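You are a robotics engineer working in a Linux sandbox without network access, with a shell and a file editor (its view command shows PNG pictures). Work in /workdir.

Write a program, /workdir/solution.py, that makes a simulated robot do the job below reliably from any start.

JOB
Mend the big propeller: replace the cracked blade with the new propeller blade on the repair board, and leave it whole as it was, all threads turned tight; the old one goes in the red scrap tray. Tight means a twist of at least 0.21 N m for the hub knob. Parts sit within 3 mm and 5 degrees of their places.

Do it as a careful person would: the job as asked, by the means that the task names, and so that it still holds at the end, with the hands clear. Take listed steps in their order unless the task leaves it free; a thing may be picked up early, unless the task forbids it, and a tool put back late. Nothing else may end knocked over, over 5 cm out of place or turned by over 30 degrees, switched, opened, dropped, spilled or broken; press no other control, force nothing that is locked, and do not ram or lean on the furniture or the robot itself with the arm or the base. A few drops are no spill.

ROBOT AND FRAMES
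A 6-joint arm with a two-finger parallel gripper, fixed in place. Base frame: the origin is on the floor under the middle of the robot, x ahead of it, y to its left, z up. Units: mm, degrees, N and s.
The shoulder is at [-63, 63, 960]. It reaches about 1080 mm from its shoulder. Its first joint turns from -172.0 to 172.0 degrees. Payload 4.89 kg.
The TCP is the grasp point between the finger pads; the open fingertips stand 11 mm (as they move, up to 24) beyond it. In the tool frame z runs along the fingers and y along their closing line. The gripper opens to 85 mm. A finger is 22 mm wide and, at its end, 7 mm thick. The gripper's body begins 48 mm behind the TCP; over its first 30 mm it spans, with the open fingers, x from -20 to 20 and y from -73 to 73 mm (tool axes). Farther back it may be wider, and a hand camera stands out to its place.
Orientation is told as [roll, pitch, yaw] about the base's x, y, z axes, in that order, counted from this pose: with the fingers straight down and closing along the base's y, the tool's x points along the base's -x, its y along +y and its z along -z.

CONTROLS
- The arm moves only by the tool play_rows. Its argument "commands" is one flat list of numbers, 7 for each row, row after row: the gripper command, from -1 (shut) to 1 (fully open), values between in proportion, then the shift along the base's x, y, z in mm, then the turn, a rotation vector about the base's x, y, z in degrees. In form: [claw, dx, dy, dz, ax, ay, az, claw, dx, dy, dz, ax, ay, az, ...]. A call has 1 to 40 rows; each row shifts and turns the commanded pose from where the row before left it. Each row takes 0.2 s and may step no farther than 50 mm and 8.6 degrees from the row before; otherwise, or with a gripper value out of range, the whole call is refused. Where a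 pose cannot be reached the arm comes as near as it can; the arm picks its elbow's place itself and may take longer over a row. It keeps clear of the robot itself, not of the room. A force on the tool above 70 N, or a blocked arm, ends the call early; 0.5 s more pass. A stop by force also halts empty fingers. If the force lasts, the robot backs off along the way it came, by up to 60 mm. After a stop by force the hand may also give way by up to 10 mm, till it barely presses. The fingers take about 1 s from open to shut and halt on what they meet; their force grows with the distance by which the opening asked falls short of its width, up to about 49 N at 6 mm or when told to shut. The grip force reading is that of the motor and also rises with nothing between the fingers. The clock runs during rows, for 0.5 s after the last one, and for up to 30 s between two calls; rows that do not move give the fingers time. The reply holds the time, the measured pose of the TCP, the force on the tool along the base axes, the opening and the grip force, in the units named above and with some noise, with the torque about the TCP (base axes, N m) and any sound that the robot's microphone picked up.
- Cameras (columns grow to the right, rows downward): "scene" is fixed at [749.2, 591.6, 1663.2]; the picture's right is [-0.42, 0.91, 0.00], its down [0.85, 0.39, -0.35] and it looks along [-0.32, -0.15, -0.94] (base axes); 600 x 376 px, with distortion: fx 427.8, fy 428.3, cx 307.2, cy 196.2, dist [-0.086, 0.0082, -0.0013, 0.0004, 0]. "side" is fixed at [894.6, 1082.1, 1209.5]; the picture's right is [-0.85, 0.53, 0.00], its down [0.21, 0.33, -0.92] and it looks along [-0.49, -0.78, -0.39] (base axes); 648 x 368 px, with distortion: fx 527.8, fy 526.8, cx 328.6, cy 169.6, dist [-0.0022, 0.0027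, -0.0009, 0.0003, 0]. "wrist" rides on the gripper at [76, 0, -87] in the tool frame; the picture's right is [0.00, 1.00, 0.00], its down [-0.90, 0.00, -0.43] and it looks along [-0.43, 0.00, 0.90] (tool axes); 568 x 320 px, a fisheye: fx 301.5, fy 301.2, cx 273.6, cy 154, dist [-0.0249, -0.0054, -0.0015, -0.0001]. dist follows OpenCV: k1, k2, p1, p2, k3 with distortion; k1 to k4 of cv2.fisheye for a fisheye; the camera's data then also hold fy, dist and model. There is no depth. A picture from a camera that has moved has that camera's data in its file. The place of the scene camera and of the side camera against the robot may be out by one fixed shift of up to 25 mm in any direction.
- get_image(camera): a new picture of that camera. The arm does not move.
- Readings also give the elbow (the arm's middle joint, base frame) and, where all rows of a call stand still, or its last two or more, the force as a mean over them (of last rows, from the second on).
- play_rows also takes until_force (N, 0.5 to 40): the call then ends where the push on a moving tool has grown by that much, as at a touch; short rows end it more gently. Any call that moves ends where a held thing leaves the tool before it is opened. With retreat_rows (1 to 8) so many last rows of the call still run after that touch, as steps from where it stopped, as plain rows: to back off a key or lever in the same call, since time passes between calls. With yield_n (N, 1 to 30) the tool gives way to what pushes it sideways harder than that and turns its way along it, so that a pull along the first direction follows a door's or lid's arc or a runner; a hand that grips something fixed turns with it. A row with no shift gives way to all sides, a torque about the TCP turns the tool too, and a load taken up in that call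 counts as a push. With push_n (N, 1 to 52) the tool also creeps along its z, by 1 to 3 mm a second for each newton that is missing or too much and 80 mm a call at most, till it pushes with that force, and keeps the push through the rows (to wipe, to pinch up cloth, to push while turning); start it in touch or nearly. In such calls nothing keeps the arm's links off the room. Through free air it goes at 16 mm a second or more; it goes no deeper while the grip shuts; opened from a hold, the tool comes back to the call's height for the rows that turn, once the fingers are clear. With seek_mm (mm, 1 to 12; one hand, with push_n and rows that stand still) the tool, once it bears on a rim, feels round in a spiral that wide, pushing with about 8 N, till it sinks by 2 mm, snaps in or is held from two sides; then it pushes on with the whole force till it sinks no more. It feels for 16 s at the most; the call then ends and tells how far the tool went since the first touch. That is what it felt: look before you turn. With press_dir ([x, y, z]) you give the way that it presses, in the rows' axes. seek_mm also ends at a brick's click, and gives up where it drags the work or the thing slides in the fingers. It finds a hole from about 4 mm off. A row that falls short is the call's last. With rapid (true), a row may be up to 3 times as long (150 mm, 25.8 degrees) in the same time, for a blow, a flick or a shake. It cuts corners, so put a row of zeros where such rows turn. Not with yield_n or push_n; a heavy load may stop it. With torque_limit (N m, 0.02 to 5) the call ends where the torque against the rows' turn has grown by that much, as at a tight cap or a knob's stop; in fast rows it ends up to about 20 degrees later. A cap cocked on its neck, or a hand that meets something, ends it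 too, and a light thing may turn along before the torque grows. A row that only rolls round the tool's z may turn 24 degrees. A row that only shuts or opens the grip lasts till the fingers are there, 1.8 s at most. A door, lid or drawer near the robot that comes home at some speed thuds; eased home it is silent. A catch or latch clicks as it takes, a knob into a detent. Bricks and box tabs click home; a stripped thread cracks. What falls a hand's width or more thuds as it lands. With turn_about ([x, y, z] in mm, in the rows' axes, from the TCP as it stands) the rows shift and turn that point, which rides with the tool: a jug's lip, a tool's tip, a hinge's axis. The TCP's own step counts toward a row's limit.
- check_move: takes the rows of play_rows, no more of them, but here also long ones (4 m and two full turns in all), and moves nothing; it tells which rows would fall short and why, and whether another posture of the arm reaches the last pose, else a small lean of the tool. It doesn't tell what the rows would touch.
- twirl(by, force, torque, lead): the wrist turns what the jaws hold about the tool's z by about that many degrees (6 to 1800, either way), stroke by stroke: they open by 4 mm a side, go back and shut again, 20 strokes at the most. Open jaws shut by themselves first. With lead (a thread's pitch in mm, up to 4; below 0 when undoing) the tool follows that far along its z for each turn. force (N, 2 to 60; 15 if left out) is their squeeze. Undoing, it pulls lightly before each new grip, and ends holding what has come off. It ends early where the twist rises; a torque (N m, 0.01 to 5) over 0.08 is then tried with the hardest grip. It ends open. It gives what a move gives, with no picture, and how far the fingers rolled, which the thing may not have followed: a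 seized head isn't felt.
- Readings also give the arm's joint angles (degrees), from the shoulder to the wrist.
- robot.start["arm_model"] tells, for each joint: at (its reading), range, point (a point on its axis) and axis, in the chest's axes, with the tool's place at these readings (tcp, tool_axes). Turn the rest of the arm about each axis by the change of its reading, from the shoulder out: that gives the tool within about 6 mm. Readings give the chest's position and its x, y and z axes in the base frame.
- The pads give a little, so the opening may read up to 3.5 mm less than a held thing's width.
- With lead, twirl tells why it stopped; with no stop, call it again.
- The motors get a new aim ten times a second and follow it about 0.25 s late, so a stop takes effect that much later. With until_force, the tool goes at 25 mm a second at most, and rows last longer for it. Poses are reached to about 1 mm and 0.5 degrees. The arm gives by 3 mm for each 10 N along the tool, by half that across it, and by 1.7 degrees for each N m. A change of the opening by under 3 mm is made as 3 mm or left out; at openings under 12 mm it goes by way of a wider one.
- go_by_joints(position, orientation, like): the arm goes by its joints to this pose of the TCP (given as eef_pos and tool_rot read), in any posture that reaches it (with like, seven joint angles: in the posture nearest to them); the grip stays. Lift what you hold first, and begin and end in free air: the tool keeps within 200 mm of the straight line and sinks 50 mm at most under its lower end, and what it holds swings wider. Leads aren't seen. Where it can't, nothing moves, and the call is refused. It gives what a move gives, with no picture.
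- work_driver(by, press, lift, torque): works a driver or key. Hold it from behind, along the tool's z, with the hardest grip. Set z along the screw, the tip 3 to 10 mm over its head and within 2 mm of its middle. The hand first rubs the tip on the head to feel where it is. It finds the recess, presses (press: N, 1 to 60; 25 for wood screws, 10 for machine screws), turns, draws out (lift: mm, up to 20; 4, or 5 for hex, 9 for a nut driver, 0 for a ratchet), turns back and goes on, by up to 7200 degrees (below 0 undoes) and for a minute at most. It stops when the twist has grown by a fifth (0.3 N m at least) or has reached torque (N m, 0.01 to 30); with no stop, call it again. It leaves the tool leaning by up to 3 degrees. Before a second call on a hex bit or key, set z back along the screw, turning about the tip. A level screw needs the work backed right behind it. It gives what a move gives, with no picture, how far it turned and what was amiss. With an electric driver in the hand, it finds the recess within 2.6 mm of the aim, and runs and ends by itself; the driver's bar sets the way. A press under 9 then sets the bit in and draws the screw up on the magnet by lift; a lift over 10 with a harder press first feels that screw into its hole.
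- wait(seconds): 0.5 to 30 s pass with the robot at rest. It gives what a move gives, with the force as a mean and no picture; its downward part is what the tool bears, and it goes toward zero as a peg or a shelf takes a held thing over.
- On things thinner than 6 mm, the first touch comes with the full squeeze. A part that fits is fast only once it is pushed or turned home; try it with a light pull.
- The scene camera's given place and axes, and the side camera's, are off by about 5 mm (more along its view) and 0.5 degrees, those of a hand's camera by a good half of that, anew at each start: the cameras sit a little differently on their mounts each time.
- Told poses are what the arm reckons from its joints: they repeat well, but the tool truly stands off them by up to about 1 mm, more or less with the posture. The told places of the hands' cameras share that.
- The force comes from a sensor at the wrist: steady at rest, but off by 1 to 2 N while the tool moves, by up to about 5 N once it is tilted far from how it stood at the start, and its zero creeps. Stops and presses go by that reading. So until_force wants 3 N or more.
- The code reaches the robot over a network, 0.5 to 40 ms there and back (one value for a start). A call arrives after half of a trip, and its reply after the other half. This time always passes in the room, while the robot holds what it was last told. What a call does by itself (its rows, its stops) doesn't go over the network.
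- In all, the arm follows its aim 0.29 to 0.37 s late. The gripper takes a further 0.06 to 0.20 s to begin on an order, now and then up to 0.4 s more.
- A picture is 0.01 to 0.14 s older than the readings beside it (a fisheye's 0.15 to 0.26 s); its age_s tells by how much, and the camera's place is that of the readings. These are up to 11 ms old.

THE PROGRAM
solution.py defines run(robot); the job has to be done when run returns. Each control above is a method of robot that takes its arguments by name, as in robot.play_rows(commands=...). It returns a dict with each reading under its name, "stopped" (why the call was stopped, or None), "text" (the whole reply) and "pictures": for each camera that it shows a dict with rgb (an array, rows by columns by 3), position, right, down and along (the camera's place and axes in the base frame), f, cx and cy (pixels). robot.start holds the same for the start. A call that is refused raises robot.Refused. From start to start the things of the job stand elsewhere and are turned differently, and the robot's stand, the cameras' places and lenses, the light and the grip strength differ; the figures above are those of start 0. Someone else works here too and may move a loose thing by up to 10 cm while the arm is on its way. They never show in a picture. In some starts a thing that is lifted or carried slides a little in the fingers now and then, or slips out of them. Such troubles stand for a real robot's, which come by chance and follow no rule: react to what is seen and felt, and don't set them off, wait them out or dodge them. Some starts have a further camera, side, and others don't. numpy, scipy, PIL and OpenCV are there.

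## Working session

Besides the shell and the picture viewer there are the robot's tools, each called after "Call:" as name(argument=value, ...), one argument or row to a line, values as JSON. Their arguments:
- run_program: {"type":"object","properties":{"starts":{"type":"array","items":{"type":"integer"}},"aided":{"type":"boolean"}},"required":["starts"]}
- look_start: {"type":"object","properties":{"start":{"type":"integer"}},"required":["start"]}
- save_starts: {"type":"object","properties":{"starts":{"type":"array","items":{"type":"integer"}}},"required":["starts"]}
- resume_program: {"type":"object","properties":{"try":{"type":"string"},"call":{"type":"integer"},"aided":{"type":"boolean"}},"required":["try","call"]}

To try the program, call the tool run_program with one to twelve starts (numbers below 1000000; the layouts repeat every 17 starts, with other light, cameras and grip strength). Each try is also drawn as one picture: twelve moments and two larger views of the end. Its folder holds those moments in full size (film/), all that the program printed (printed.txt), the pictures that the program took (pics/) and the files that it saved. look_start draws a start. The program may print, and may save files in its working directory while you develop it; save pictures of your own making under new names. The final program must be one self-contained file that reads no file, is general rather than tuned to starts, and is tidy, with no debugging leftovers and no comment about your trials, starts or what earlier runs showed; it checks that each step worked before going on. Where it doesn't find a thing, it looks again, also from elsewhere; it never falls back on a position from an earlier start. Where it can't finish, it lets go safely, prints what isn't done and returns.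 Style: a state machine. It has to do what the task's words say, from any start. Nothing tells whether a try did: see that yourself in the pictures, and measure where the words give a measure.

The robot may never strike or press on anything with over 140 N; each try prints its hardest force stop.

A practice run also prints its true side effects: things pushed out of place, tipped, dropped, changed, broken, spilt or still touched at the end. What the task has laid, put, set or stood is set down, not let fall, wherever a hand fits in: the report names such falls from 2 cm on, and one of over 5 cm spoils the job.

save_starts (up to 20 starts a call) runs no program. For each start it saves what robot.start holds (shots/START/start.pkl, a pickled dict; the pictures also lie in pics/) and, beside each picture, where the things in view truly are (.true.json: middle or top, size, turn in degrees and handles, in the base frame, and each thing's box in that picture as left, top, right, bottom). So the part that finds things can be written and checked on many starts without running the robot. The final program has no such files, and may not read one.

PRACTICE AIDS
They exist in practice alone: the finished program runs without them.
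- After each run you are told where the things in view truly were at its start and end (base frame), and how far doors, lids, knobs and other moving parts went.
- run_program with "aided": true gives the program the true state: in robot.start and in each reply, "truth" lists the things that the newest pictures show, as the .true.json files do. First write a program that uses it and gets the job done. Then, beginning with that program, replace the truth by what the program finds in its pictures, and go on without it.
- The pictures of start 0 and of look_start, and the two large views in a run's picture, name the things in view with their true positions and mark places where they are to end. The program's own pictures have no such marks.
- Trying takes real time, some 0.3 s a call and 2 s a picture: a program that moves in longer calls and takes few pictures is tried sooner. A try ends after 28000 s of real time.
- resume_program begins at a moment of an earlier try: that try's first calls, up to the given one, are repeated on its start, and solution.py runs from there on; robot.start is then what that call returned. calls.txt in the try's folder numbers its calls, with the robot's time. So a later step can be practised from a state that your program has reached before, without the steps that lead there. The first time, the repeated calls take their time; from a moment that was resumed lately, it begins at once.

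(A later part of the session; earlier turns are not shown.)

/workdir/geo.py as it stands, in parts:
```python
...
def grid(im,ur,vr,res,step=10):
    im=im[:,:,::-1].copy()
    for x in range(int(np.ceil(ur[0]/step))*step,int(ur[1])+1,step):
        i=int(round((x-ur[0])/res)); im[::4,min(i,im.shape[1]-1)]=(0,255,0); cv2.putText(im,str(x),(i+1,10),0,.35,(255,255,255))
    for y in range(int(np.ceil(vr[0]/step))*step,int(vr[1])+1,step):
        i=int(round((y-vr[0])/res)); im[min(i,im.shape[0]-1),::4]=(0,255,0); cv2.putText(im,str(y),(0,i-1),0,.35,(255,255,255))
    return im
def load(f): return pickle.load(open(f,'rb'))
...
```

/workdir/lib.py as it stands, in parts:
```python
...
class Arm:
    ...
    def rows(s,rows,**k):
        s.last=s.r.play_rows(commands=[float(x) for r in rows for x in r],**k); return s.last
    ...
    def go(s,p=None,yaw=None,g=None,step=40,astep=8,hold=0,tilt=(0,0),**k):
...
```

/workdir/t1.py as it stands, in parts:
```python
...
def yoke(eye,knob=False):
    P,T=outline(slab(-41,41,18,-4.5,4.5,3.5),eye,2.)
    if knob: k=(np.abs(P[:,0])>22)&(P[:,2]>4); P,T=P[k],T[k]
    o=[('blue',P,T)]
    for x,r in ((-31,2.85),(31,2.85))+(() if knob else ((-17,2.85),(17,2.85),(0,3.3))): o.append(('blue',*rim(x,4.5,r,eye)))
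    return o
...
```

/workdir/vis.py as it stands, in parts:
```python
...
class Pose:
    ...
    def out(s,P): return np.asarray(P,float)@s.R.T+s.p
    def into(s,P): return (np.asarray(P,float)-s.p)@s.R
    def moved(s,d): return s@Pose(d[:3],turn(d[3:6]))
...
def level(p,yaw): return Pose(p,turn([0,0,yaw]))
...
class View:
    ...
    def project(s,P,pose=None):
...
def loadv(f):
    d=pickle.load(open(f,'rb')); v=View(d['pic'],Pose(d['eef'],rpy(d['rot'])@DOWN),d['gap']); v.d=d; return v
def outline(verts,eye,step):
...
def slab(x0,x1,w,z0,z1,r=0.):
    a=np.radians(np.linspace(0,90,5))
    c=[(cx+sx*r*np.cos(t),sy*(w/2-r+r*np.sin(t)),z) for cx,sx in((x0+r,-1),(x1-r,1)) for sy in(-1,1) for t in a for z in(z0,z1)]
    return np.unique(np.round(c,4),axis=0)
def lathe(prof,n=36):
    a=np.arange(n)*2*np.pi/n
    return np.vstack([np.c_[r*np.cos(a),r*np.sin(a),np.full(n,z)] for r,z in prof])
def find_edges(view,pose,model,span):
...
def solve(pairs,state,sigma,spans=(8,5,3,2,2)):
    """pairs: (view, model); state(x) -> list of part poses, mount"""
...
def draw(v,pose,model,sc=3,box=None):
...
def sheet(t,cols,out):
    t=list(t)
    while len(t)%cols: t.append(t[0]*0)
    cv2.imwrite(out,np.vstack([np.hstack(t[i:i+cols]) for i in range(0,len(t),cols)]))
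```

View /workdir/v/a.png

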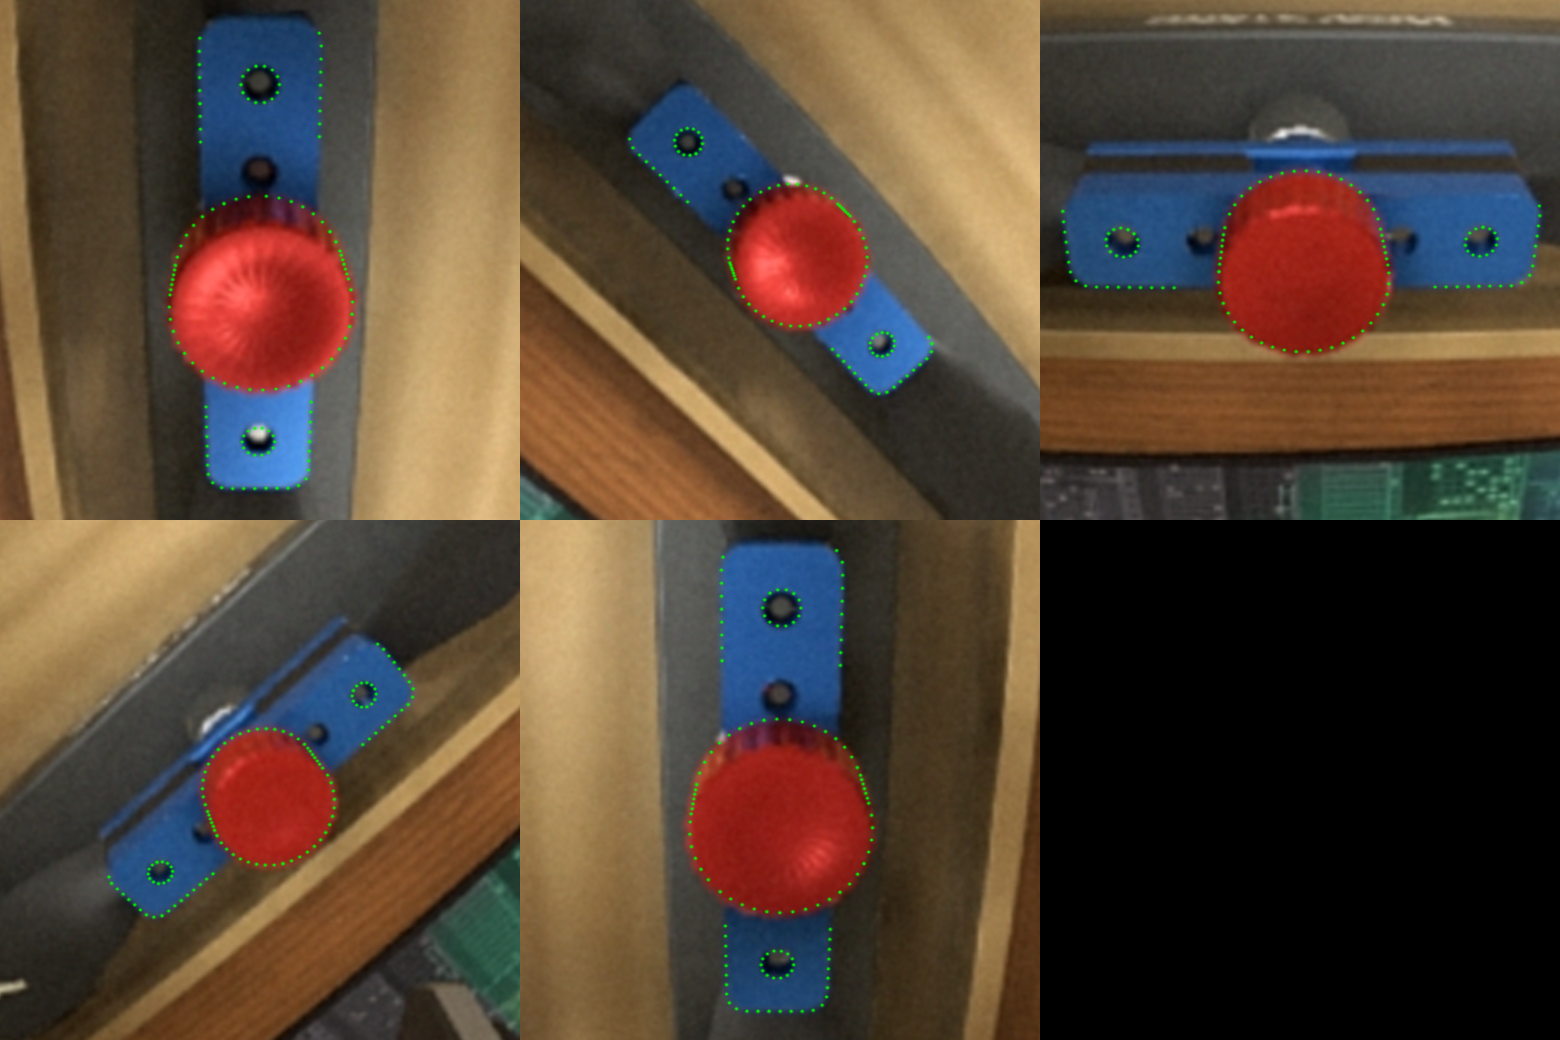

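```bash
cd /workdir; cat > t2.py <<'E'
from vis import *
from t1 import yoke,knob
from geo import grid
def calib(fs,H):
    V=[loadv(f) for f in fs]; n=len(V)
    pairs=[(v,lambda e:yoke(e,True)) for v in V]+[(v,knob) for v in V]
    def state(x):
        h=H.moved([x[0],x[1],x[2],0,0,x[3]]); return [h]*n+[h.moved([0,0,12,0,0,0])]*n,x[4:10]
    x,sc,r,w,E=solve(pairs,state,[10,10,.01,3,5,5,5,.5,.5,.5],(12,8,5,3,2,2))
    print(np.round(x,2),sc); return state(x)[0][0],x[4:10]
def lv(f,m): v=loadv(f); v.pose=v.told.moved(m); return v
def ortho(v,pose,ur,vr,res):
    a=np.arange(ur[0],ur[1]+1e-6,res); b=np.arange(vr[0],vr[1]+1e-6,res)
    P=np.stack([*np.meshgrid(a,-b),np.zeros((len(b),len(a)))],-1)
    m=v.project(pose.out(P)).astype(np.float32)
    return np.clip(cv2.remap(v.rgb,m[...,0],m[...,1],cv2.INTER_CUBIC),0,255).astype(np.uint8)
if __name__=='__main__':
    R='runs/002_start0/'
    H,m=calib([R+f'p{i}.pkl' for i in (0,1,2,3,4,8)],level([633,605,820.5],-45)); print(H)
    t=[]; ur=(-45,195);vr=(-24,24);res=.15
    N=H.moved([-270,-120,-42.5,0,0,0])
    for f,P in [(R+'p5.pkl',N),(R+'p7.pkl',N),(R+'p3.pkl',H.moved([0,0,-8.5,0,0,0])),('runs/007_start0/h1.pkl',H.moved([0,0,-12.5,0,0,0])),('runs/007_start0/h0.pkl',H.moved([0,0,-12.5,0,0,0]))]:
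        t.append(grid(ortho(lv(f,m),P,ur,vr,res),ur,vr,res))
    cv2.imwrite('v/a.png',np.vstack(t))
E
python3 t2.py
```

```text
[ 0.27 -0.76  0.    0.02  0.8  -2.2   4.15  0.02  0.25 -0.08] 0.9602170586585999
[632.65 604.27 820.5 ] [  0.     0.   -44.98]
```

View /workdir/v/a.png

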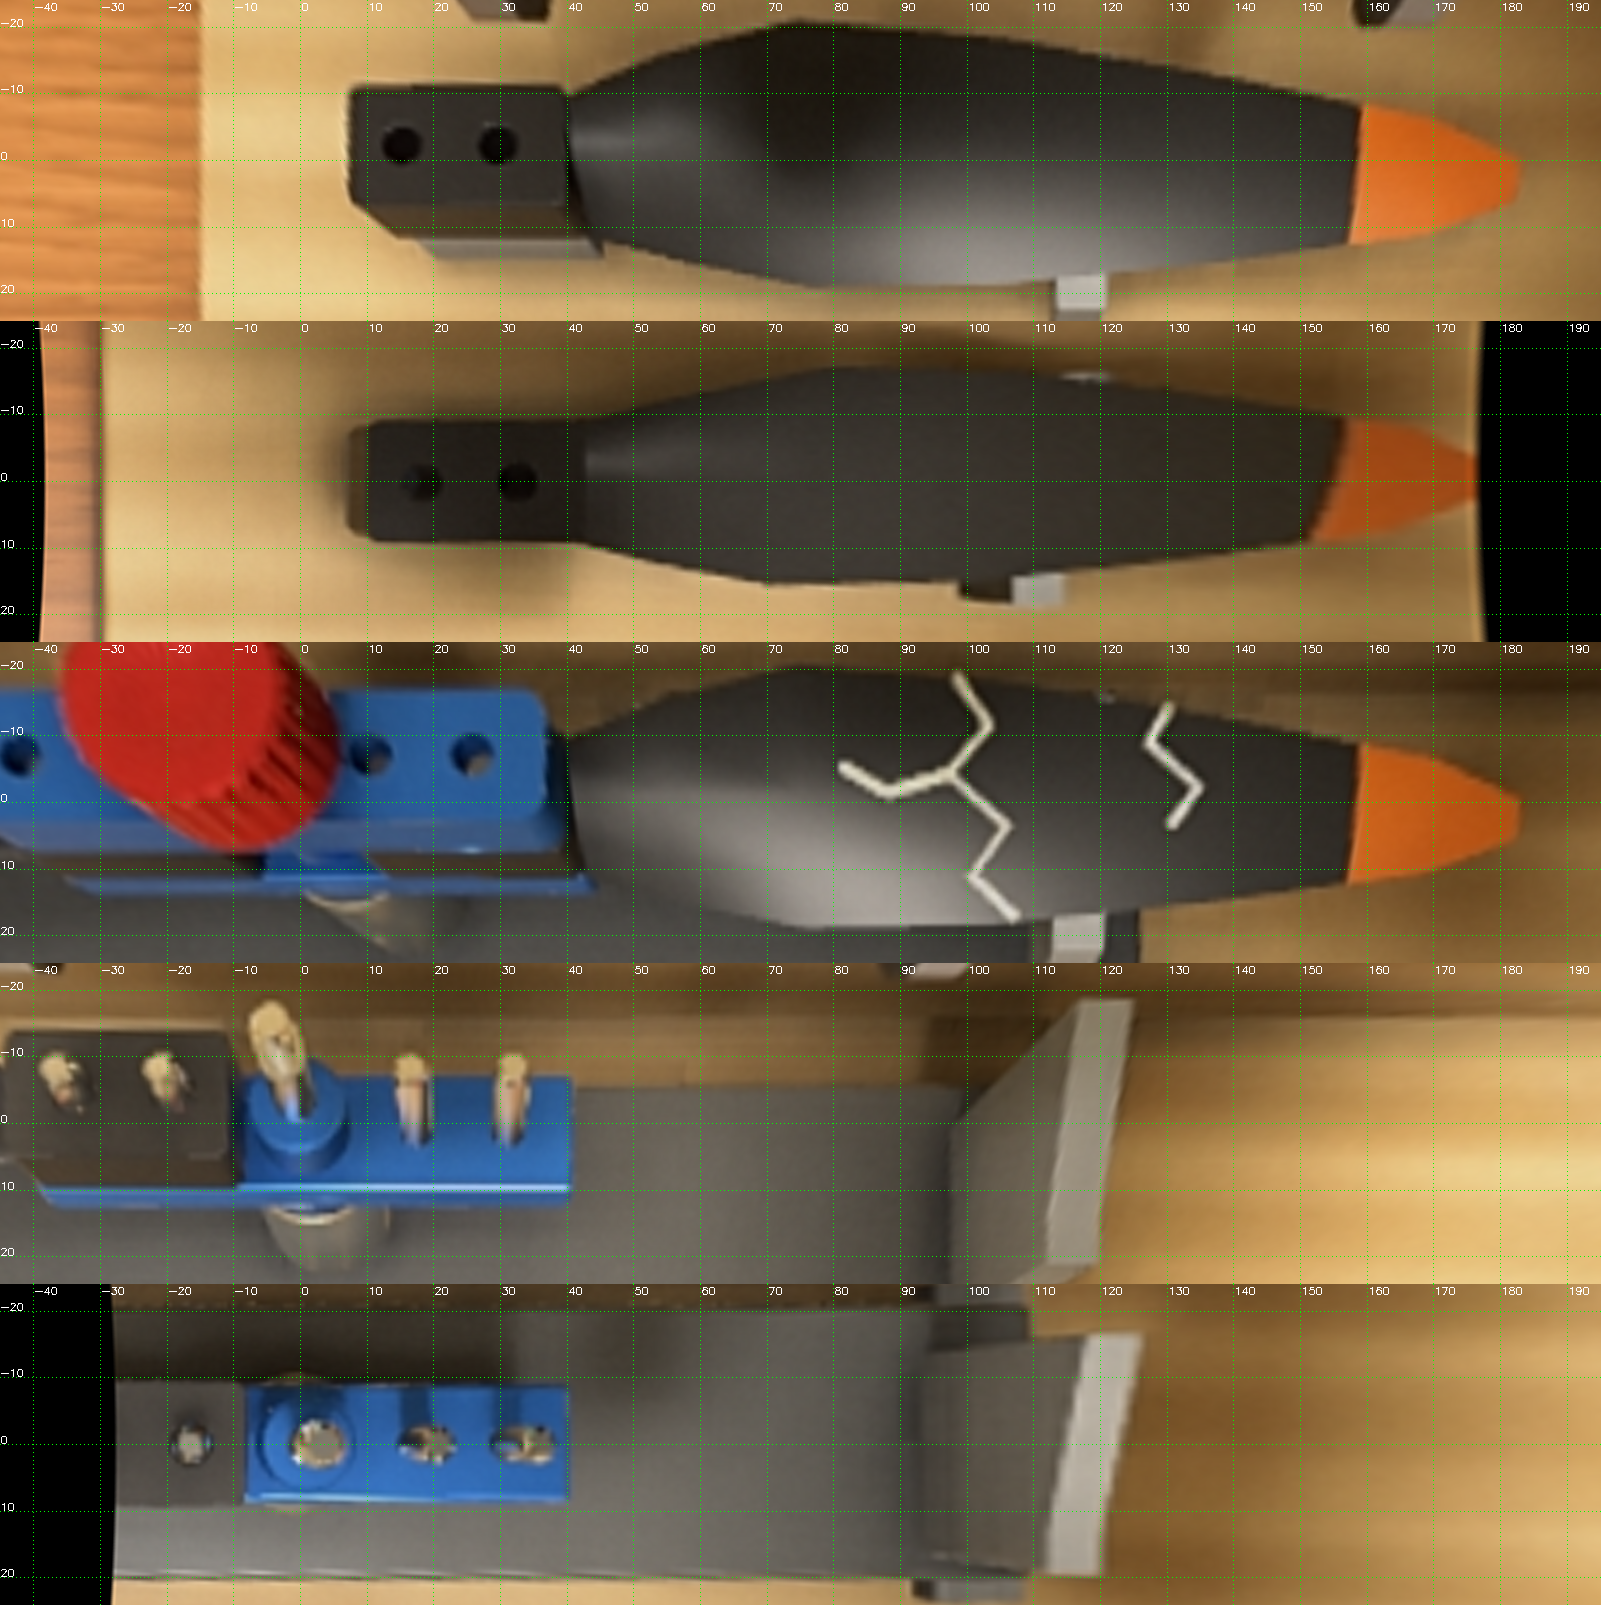

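```bash
cd /workdir; cat > t3.py <<'E'
from t2 import *
from scipy.optimize import least_squares
XS=[16,30,50,75,105,133.5,147,158]
def wing(d):
    a=np.arange(16)*np.pi/8; V=[]
    TH=[7,5.5,4.5,3.8,3.2,2.6,2.3,2]
    for i,x in enumerate(XS):
        c,t=d[i],np.radians(d[8+i]); y=c/2*np.cos(a); z=TH[i]/2*np.sin(a)
        V.append(np.c_[np.full(16,x+(d[16] if i==7 else d[17] if i==5 else 0)),y*np.cos(t)-z*np.sin(t),y*np.sin(t)+z*np.cos(t)])
    return V
ROOT=slab(-16,16,18,-4,4,1.)
def blade(d):
    V=wing(d)
    def model(eye):
        o=[]
        P,T=outline(ROOT,eye,2.); k=(P[:,0]<13)&(P[:,2]>3.9); o.append(('dark',P[k],T[k]))
        o+=[('hole',*rim(x,4,2.85,eye)) for x in(-8,6)]
        for i in range(5):
            P,T=outline(np.vstack(V[i:i+2]),eye,2.5); k=(np.abs(T[:,0])>.7)&(P[:,0]>XS[i]+1)&(P[:,0]<XS[i+1]-1); o.append(('dark',P[k],T[k]))
        P,T=outline(np.vstack(V[5:]),eye,2.); o.append(('orange',P,T))
        return o
    return model
if __name__=='__main__':
    R='runs/002_start0/'
    H,m=calib([R+f'p{i}.pkl' for i in (0,1,2,3,4,8)],level([633,605,820.5],-45))
    sets=[([lv(R+f'p{i}.pkl',m) for i in(5,6,7)],H.moved([-245,-120,-42.5,0,0,0]))]
    for s in (1,2,3,4):
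        D=f'runs/009_start{s}/'; fs=sorted(glob.glob(D+'0[0-5]_*.pkl'))
        H,m=calib(fs,level(loadv(fs[0]).d['known']['hub yoke'][0]+[0,0,.5],-45))
        sets.append(([lv(f,m) for f in sorted(glob.glob(D+'*newlook.pkl')+glob.glob(D+'1*_over.pkl'))],H.moved([-245,-120.5,-42.5,0,0,-1])))
    d=np.array([18,27,36,34,28,19,14,5, 0,20,24,19,15,12,11,10,0,0.])
    for rnd in range(6):
        M=blade(d); data=[]
        for j,(V,N) in enumerate(sets):
            x,sc,r,w,E=solve([(v,M) for v in V],lambda x:([N.moved(x)]*len(V),None),[3,3,1,.5,.5,2],(6,4,3,2))
            N=N.moved(x); sets[j]=(V,N)
            if rnd==5: print(N,round(sc,2))
            for v in V:
                e=find_edges(v,N,M,4 if rnd<3 else 2); data.append((v,N,e))
        def res(dd):
            W=wing(dd); out=[]
            for v,N,e in data:
                for i in range(6):
                    lo,hi=XS[i],(XS[i+1] if i<5 else 170)
                    k=(e[0][:,0]>(lo+.9 if i<5 else 132.6))&(e[0][:,0]<hi-.9)&(e[3]>.5)
                    pts=v.project(N.out(np.vstack(W[i:i+2] if i<5 else W[5:])))
                    h=cv2.convexHull((pts*16).astype(np.float32))
                    out+=[cv2.pointPolygonTest(h,(float(q[0]*16),float(q[1]*16)),True)/16 for q in e[1][k]]
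            return np.r_[out,(dd-d)*.02]
        d=least_squares(res,d,loss='cauchy',f_scale=.5,jac=lambda z:np.stack([(res(z+e)-res(z-e))/.1 for e in np.eye(18)*.05],1),max_nfev=6).x
        print(np.round(d,1))
    M=blade(d)
    sheet([draw(v,sets[j][1],M,2,(700,620)) for j,i in((0,0),(0,2),(1,1),(1,2)) for v in [sets[j][0][i]]],2,'v/a.png')
E
time python3 t3.py | tail -9
```

```text
[18.9 27.9 36.5 34.7 28.  19.7 15.3  6.9 19.4 26.8 25.2 19.7 15.2 12.9
  8.4  3.2 -0.5  1.5]
[374.88 692.45 777.25] [ -0.12   1.15 -45.11] 0.87
[481.37 587.21 776.9 ] [ -0.12   1.18 -45.81] 0.89
[445.72 622.38 777.86] [  0.1    1.26 -46.01] 0.87
[516.86 622.27 776.91] [  0.26   1.25 -45.98] 0.86
[445.9  550.95 777.24] [ -0.12   1.26 -45.79] 0.88
[18.9 28.  36.5 34.8 28.1 19.7 15.4  6.9 19.4 27.  25.3 19.7 15.3 12.9
  8.5  3.5 -0.4  1.6]
real	0m6.832s
user	0m9.403s
sys	0m0.236s
```

View /workdir/v/a.png

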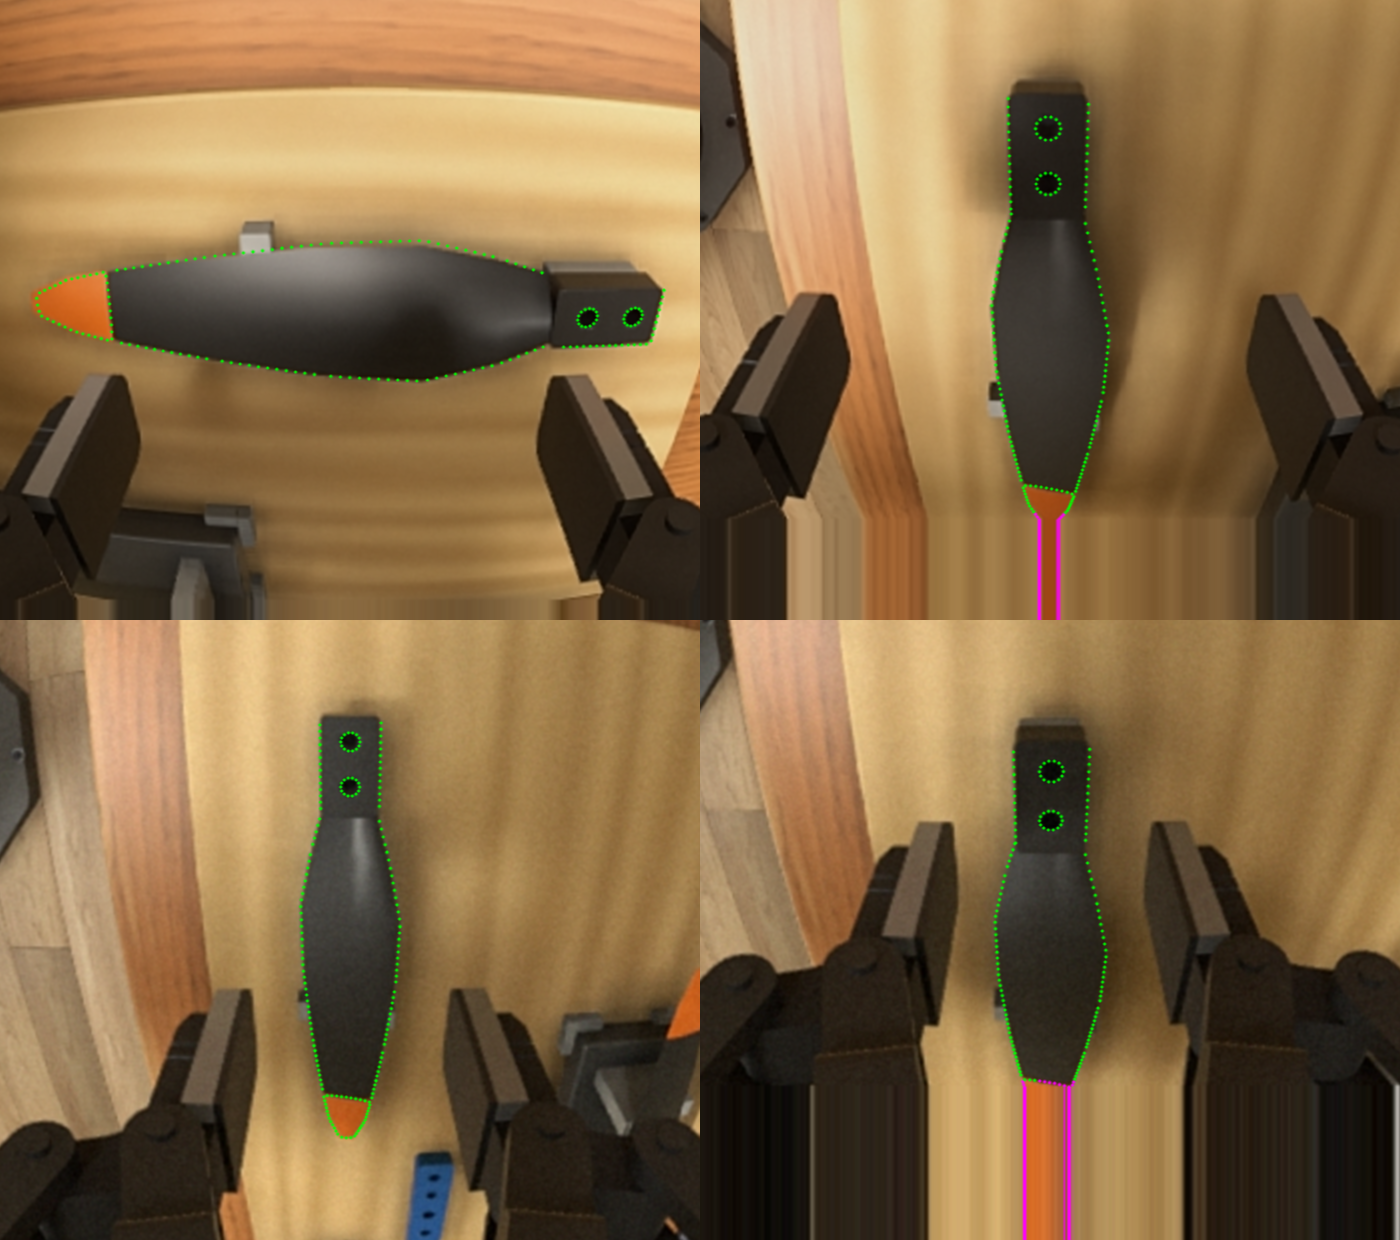

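```bash
cd /workdir; sed -i 's/\[3,3,1,.5,.5,2\]/[3,3,.3,.01,.01,2]/; s/XS=\[16,30,50,75,105,133.5,147,158\]/XS=[16,30,51,76,106,136,149,160.5]/; s/132.6/135/' t3.py; python3 - <<'E'
s=open('t3.py').read()
s=s.replace("y*np.sin(t)+z*np.cos(t)]","y*np.sin(t)+z*np.cos(t)+d[18+i]]").replace("10,0,0.])","10,0,0.]+[0]*8)").replace("np.eye(18)","np.eye(26)")
open('t3.py','w').write(s)
E
python3 t3.py | tail -8
cat > t4.py <<'E'
from t2 import *
from scipy.optimize import least_squares
sets=[]
for s in (1,2,3,4):
    D=f'runs/009_start{s}/'; fs=sorted(glob.glob(D+'0[0-5]_*.pkl'))
    H,m=calib(fs,level(loadv(fs[0]).d['known']['hub yoke'][0]+[0,0,.5],-45)); sets.append((D,H,m))
def fitdims(name,pats,key,shape,ch,d,dz,sig):
    S=[]
    for D,H,m in sets:
        for pat in pats:
            V=[lv(f,m) for p in pat for f in sorted(glob.glob(D+p))]
            c,y,_=V[0].d['known'][key]; c=c.copy(); c[2]=dz(c[2])
            S.append([V,level(c,y if key!='hub knob' else 0)])
    d=np.array(d,float)
    for rnd in range(5):
        vs=shape(d); M=lambda e:[(ch,*outline(vs,e,2.5))]; data=[]
        for s in S:
            V,N=s; x,sc,r,w,E=solve([(v,M) for v in V],lambda x:([N.moved(x)]*len(V),None),sig,(6,4,3,2)); s[1]=N=N.moved(x)
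            if rnd==4: print(N,round(sc,2),end=' | ')
            data+=[(v,N,e) for v in V for e in [find_edges(v,N,M,3)] if e is not None]
        def res(dd):
            W=shape(dd); out=[]
            for v,N,e in data:
                P=v.project(N.out(outline(W,N.into(v.pose.p),1.)[0]))
                out+=[cv2.pointPolygonTest((P*16).astype(np.float32),(float(q[0]*16),float(q[1]*16)),True)/16 for q in e[1][e[3]>.5]]
            return np.r_[out,(dd-d)*.05]
        o=least_squares(res,d,loss='cauchy',f_scale=.5,jac=lambda z:np.stack([(res(z+e)-res(z-e))/.1 for e in np.eye(len(d))*.05],1),max_nfev=5); d=o.x
    print('\n',name,np.round(d,2),np.median(abs(o.fun)))
fitdims('knob',[['0[1-5]_cal.pkl'],['*knoblook.pkl']],'hub knob',lambda d:lathe([(d[0],-7.5),(d[1],d[2]),(d[3],d[4])]),'red',[13.5,13.6,5.5,12,7.5],lambda z:z+.5,[2,2,.01,.01,.01,.01])
fitdims('yoke',[['*yokelook.pkl']],'hub yoke',lambda d:slab(-d[0],d[0],d[1],-4.5,4.5,d[2]),'blue',[41,18,3.5],lambda z:766.5,[2,2,.01,.01,.01,1])
fitdims('tray',[['00_over.pkl','*oldup.pkl']],'scrap',lambda d:slab(-d[0],d[0],d[1],0,d[3],d[2]),'red',[107.5,80,5,26],lambda z:762,[2,2,.01,.01,.01,1])
E
python3 t4.py | tail -6
```

```text
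 10.9  8.8 -0.3 -2.3 -1.4  0.2  0.1 -0.5 -1.9 -3.8 -4.1 -5.8]
[374.81 692.43 777.27] [ -0.  -0. -45.] 0.85
[481.52 587.04 776.88] [ -0.    0.  -45.8] 0.86
[445.83 622.25 777.74] [  0.     0.   -45.97] 0.84
[517.   622.09 776.83] [  0.     0.   -45.94] 0.83
[446.06 550.77 777.07] [  0.     0.   -45.79] 0.84
[19.3 27.6 35.8 33.8 27.7 20.5 15.1  5.7 23.2 24.1 22.  17.8 15.  12.9
 10.3 10.4 -0.2 -2.4 -1.4  0.2  0.1 -0.5 -2.  -3.8 -4.2 -5.8]
[739.03 498.85 832.5 ] [ 0. -0. -0.] 0.99 | [668.47 385.85 769.5 ] [ 0. -0. -0.] 1.0 | [703.53 533.75 832.5 ] [ 0. -0. -0.] 0.98 | [631.85 421.06 769.5 ] [-0. -0. -0.] 1.0 | [774.58 533.78 832.5 ] [ 0. -0. -0.] 0.99 | [703.58 421.09 769.5 ] [-0. -0. -0.] 1.0 | [703.37 462.76 832.5 ] [-0. -0. -0.] 0.84 | [634.07 348.42 769.5 ] [-0. -0.  0.] 0.98 | 
 knob [13.56 13.73  6.05 12.    7.5 ] 0.24879518349752816
[668.26 456.26 766.5 ] [  0.     0.   -45.53] 0.99 | [633.65 490.95 766.5 ] [ -0.     0.   -45.09] 0.96 | [704.96 491.37 766.5 ] [ -0.     0.   -44.75] 0.95 | [633.46 420.41 766.5 ] [ -0.     0.   -44.81] 1.0 | 
 yoke [39.95 18.09  3.71] 0.1788180027588111
[781.98 286.44 762.  ] [ -0.     0.   -44.99] 0.89 | [745.46 321.52 762.  ] [ -0.    0.  -45.2] 0.95 | [817.   321.81 762.  ] [ -0.     0.   -45.17] 0.95 | [746.42 250.41 762.  ] [ -0.     0.   -44.87] 0.9 | 
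 tray [106.14  79.98   4.12  24.92] 0.11856104791831715
```

```bash
cd /workdir
python3 - <<'E'
from vis import *
import json
out={}
for s in range(17):
    d=pickle.load(open(f'shots/{s}/start.pkl','rb'))
    t=json.load(open(f'shots/{s}/pics/000_scene.true.json'))['things']
    im=d['pictures']['scene']['rgb'].astype(float)
    row=[]
    for x in t:
        if x['name'] in('hub knob','hub yoke','cracked blade') and 'box' in x:
            l,tp,r,b=x['box']; c=im[max(tp-2,0):b+3,max(l-2,0):r+3].reshape(-1,3)
            key={'hub knob':c[:,0]-c[:,1],'hub yoke':c[:,2]-c[:,0],'cracked blade':c[:,0]-.5*c[:,1]-c[:,2]}[x['name']]
            n={'hub knob':70,'hub yoke':100,'cracked blade':25}[x['name']]
            row.append(np.median(c[np.argsort(-key)[:n]],0).astype(int))
        if x['name']=='hub yoke':
            v=View(d['pictures']['scene']); H=level(x['centre'],-45)
            px=v.project(H.out([[0,-110,-58],[100,-215,-70],[-172,-120,-42]])).astype(int)
            w=[im[q[1]-1:q[1]+2,q[0]-1:q[0]+2].mean((0,1)).astype(int) for q in px]
    print(s,*row,*w)
E
grep -n "" runs/009_start3/calls.txt | sed -n 76,84p
cat lib.py > solution.py; cat >> solution.py <<'E'
def run(robot):
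    a=Arm(robot); a.g=-1
    H=np.array([774.2,533.8,0]); B=H+u*25
    T=B+Z*852
    def err(): return np.round([(a.p-T)@u,(a.p-T)@v,(a.p-T)[2],*(np.array(a.last['tool_rot'])-[0,0,-45])],1).tolist()
    for i in range(3): a.rows([[-1,0,0,0,0,0,0]]); print('z',err())
    for i in range(6): a.go(T,Y); print('c',err())
    for du,dv in ((0,0),(.8,0),(1.4,0),(2,0),(-.8,0),(-1.4,0),(0,.8),(0,1.4),(0,-1.4)):
        T=B+Z*850+u*du+v*dv
        a.go(T,Y); a.go(T,Y); e0=err()
        a.go(a.p-Z*20,step=1,until_force=6); print(du,dv,e0[:2],err()[:3],np.round([np.dot(a.last['wrist_force'],w) for w in (u,v,Z)],1))
        a.go(a.p*[1,1,0]+Z*851,step=3)
E
```

```text
0 [ 72 132 207] [207  53  44] [235 101  74] [234 198 138] [239 196 161] [81 63 40]
1 [ 47  86 138] [180  40  28] [248 128  50] [219 177 113] [217 155  99] [92 89 81]
2 [ 56 106 173] [207  63  58] [225 126  66] [222 187 134] [145 122  97] [56 52 44]
3 [ 54  96 154] [179  50  45] [201  60  52] [236 206 150] [215 155 102] [110 112 114]
4 [ 54 106 182] [193  62  60] [213 124  71] [178 156 114] [179 152 124] [49 49 49]
5 [ 47  89 144] [188  41  30] [241 126  50] [208 166 104] [203 156 107] [100  97  89]
6 [ 56 109 176] [197  60  55] [215 119  61] [208 180 125] [211 173 137] [82 83 78]
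7 [ 49  94 155] [189  44  35] [239 132  55] [238 205 147] [216 156  97] [81 80 78]
8 [ 38  80 128] [172  43  35] [231 117  41] [152 123  73] [183 127  81] [90 90 81]
9 [ 52  95 153] [180  47  41] [228 129  65] [224 189 132] [181 155 125] [112  98  76]
10 [ 33  70 119] [133  31  25] [187 102  39] [177 160 110] [113  96  70] [64 70 71]
11 [ 52  98 161] [208  65  58] [223 117  57] [202 166 111] [201 151 115] [72 65 52]
12 [ 51  92 144] [172  47  40] [234 131  63] [204 173 110] [187 160 121] [81 82 74]
13 [ 37  77 127] [146  34  28] [210 111  43] [191 168 117] [144 128 100] [161 146 107]
14 [ 33  69 120] [140  30  23] [197 102  40] [181 157 109] [123 106  84] [71 67 59]
15 [ 35  75 132] [154  38  33] [196 102  41] [170 143 101] [158 112  78] [67 57 42]
16 [ 39  78 124] [167  39  29] [217 108  39] [196 160  99] [159 108  67] [75 63 44]
76:76 285.7 s play_rows
77:77 287.0 s play_rows
78:78 287.0 s get_image
79:79 288.8 s play_rows
80:80 288.9 s get_image
81:81 290.5 s play_rows
82:82 290.6 s get_image
83:83 291.8 s play_rows
84:84 294.3 s play_rows
```

```bash
cd /workdir; sed -n 70,75p runs/009_start3/calls.txt
```

```text
70 275.9 s play_rows
71 277.1 s play_rows
72 278.4 s play_rows
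73 278.4 s get_image
74 283.8 s play_rows
75 283.8 s get_image
```

Call:
resume_program(
  try="009_start3",
  call=72,
)

```text
start 3: the program ran to its end; ended at 349 s after 45 calls; force stops 0; side effects: dr blade1 is still touched; picture: runs/010_start3/film.png
truly, at the start (base frame, mm): propeller blade middle [705.0, 603.0, 812.0], turned 135.0 degrees; propeller blade middle [567.0, 571.0, 778.0], turned -45.0 degrees; hub yoke middle [774.0, 534.0, 820.0], turned -45.0 degrees; hub knob middle [774.0, 534.0, 832.0], turned -45.0 degrees; cracked blade middle [843.0, 465.0, 812.0], turned -45.0 degrees; scrap top [817.0, 322.0, 766.0], turned -45.0 degrees
truly, at the end (base frame, mm): propeller blade middle [706.0, 603.0, 812.0], turned 135.0 degrees; propeller blade middle [843.0, 465.0, 826.0], turned -45.0 degrees; hub yoke middle [704.0, 491.0, 766.0], turned -45.0 degrees; hub knob middle [703.0, 421.0, 769.0], turned 135.0 degrees; cracked blade middle [819.0, 321.0, 772.0], turned -45.0 degrees; scrap top [817.0, 322.0, 766.0], turned -45.0 degrees; propeller stand middle [774.0, 534.0, 797.0], turned -45.0 degrees; repair board middle [732.0, 491.0, 767.0], turned -45.0 degrees; aisle side small motor middle [857.0, 708.0, 857.0], turned to 0.0 degrees (shut 0.0, open 360.0); lock nut middle [857.0, 708.0, 877.0], turned -45.0 degrees; aisle side propeller middle [842.0, 715.0, 870.0], turned -45.0 degrees; red scrap tray middle [817.0, 322.0, 775.0], turned -45.0 degrees; outer small motor middle [1054.0, 655.0, 857.0], turned to -0.0 degrees (shut 0.0, open 360.0); outer propeller middle [1054.0, 639.0, 870.0], turned -45.0 degrees; phone middle [818.0, 851.0, 828.0], turned -48.0 degrees; cream flight battery middle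 [937.0, 809.0, 881.0], turned -45.0 degrees
truly, parts that move: aisle side small motor turns from 0 (shut) to 360 (open) degrees: 0 at the start, 0 to 0 on the way, 0 at the end; outer small motor turns from 0 (shut) to 360 (open) degrees: -0 at the start, -0 to -0 on the way, -0 at the end; battery strap turns from 0 (shut) to 150 (open) degrees: -0 at the start, -0 to -0 on the way, -0 at the end; aisle side heavy motor turns from 0 (shut) to 360 (open) degrees: 0 at the start, 0 to 0 on the way, 0 at the end
z [0.3, -0.3, 0.1, 0.0, -0.2, -0.1]
z [0.3, -0.3, 0.1, 0.0, -0.2, -0.1]
z [0.3, -0.3, 0.2, 0.0, -0.2, -0.1]
c [-0.5, -0.4, 0.0, 0.0, 0.4, -0.1]
c [0.2, 0.7, -0.2, 0.0, -0.1, 0.4]
c [0.2, -0.4, -0.1, 0.0, -0.1, -0.1]
c [0.2, -0.4, -0.3, 0.0, -0.1, -0.1]
c [-0.7, 0.4, 0.7, 0.0, -0.1, -0.1]
c [0.5, -0.4, -0.4, 0.0, 0.4, -0.1]
0 0 [0.1, 0.4] [0.0, 0.0, -16.5] [ 0.3 -0.   0.8]
0.8 0 [0.3, -0.6] [-0.2, -0.0, -16.9] [-1.7 -0.7  5.2]
1.4 0 [-0.1, 0.1] [-0.7, 0.2, -16.7] [-0.7 -0.4  5.1]
2 0 [-0.6, -0.2] [-1.2, 0.2, -16.7] [-3.4 -0.7  4.2]
-0.8 0 [-0.2, 0.1] [-0.0, 0.0, -0.7] [0.1 0.6 0.1]
-1.4 0 [-0.8, -0.1] [-0.7, -0.1, -0.9] [-0.7  0.3  0.2]
0 0.8 [-0.7, -0.1] [0.2, -0.1, -16.5] [-0.4  0.6  0.5]
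0 1.4 [-0.0, 0.1] [-0.0, -0.5, -1.7] [ 0.1 -0.  -0.4]
0 -1.4 [-0.0, -0.5] [-0.1, 0.8, -16.7] [-0.8  2.6  4.6]
```

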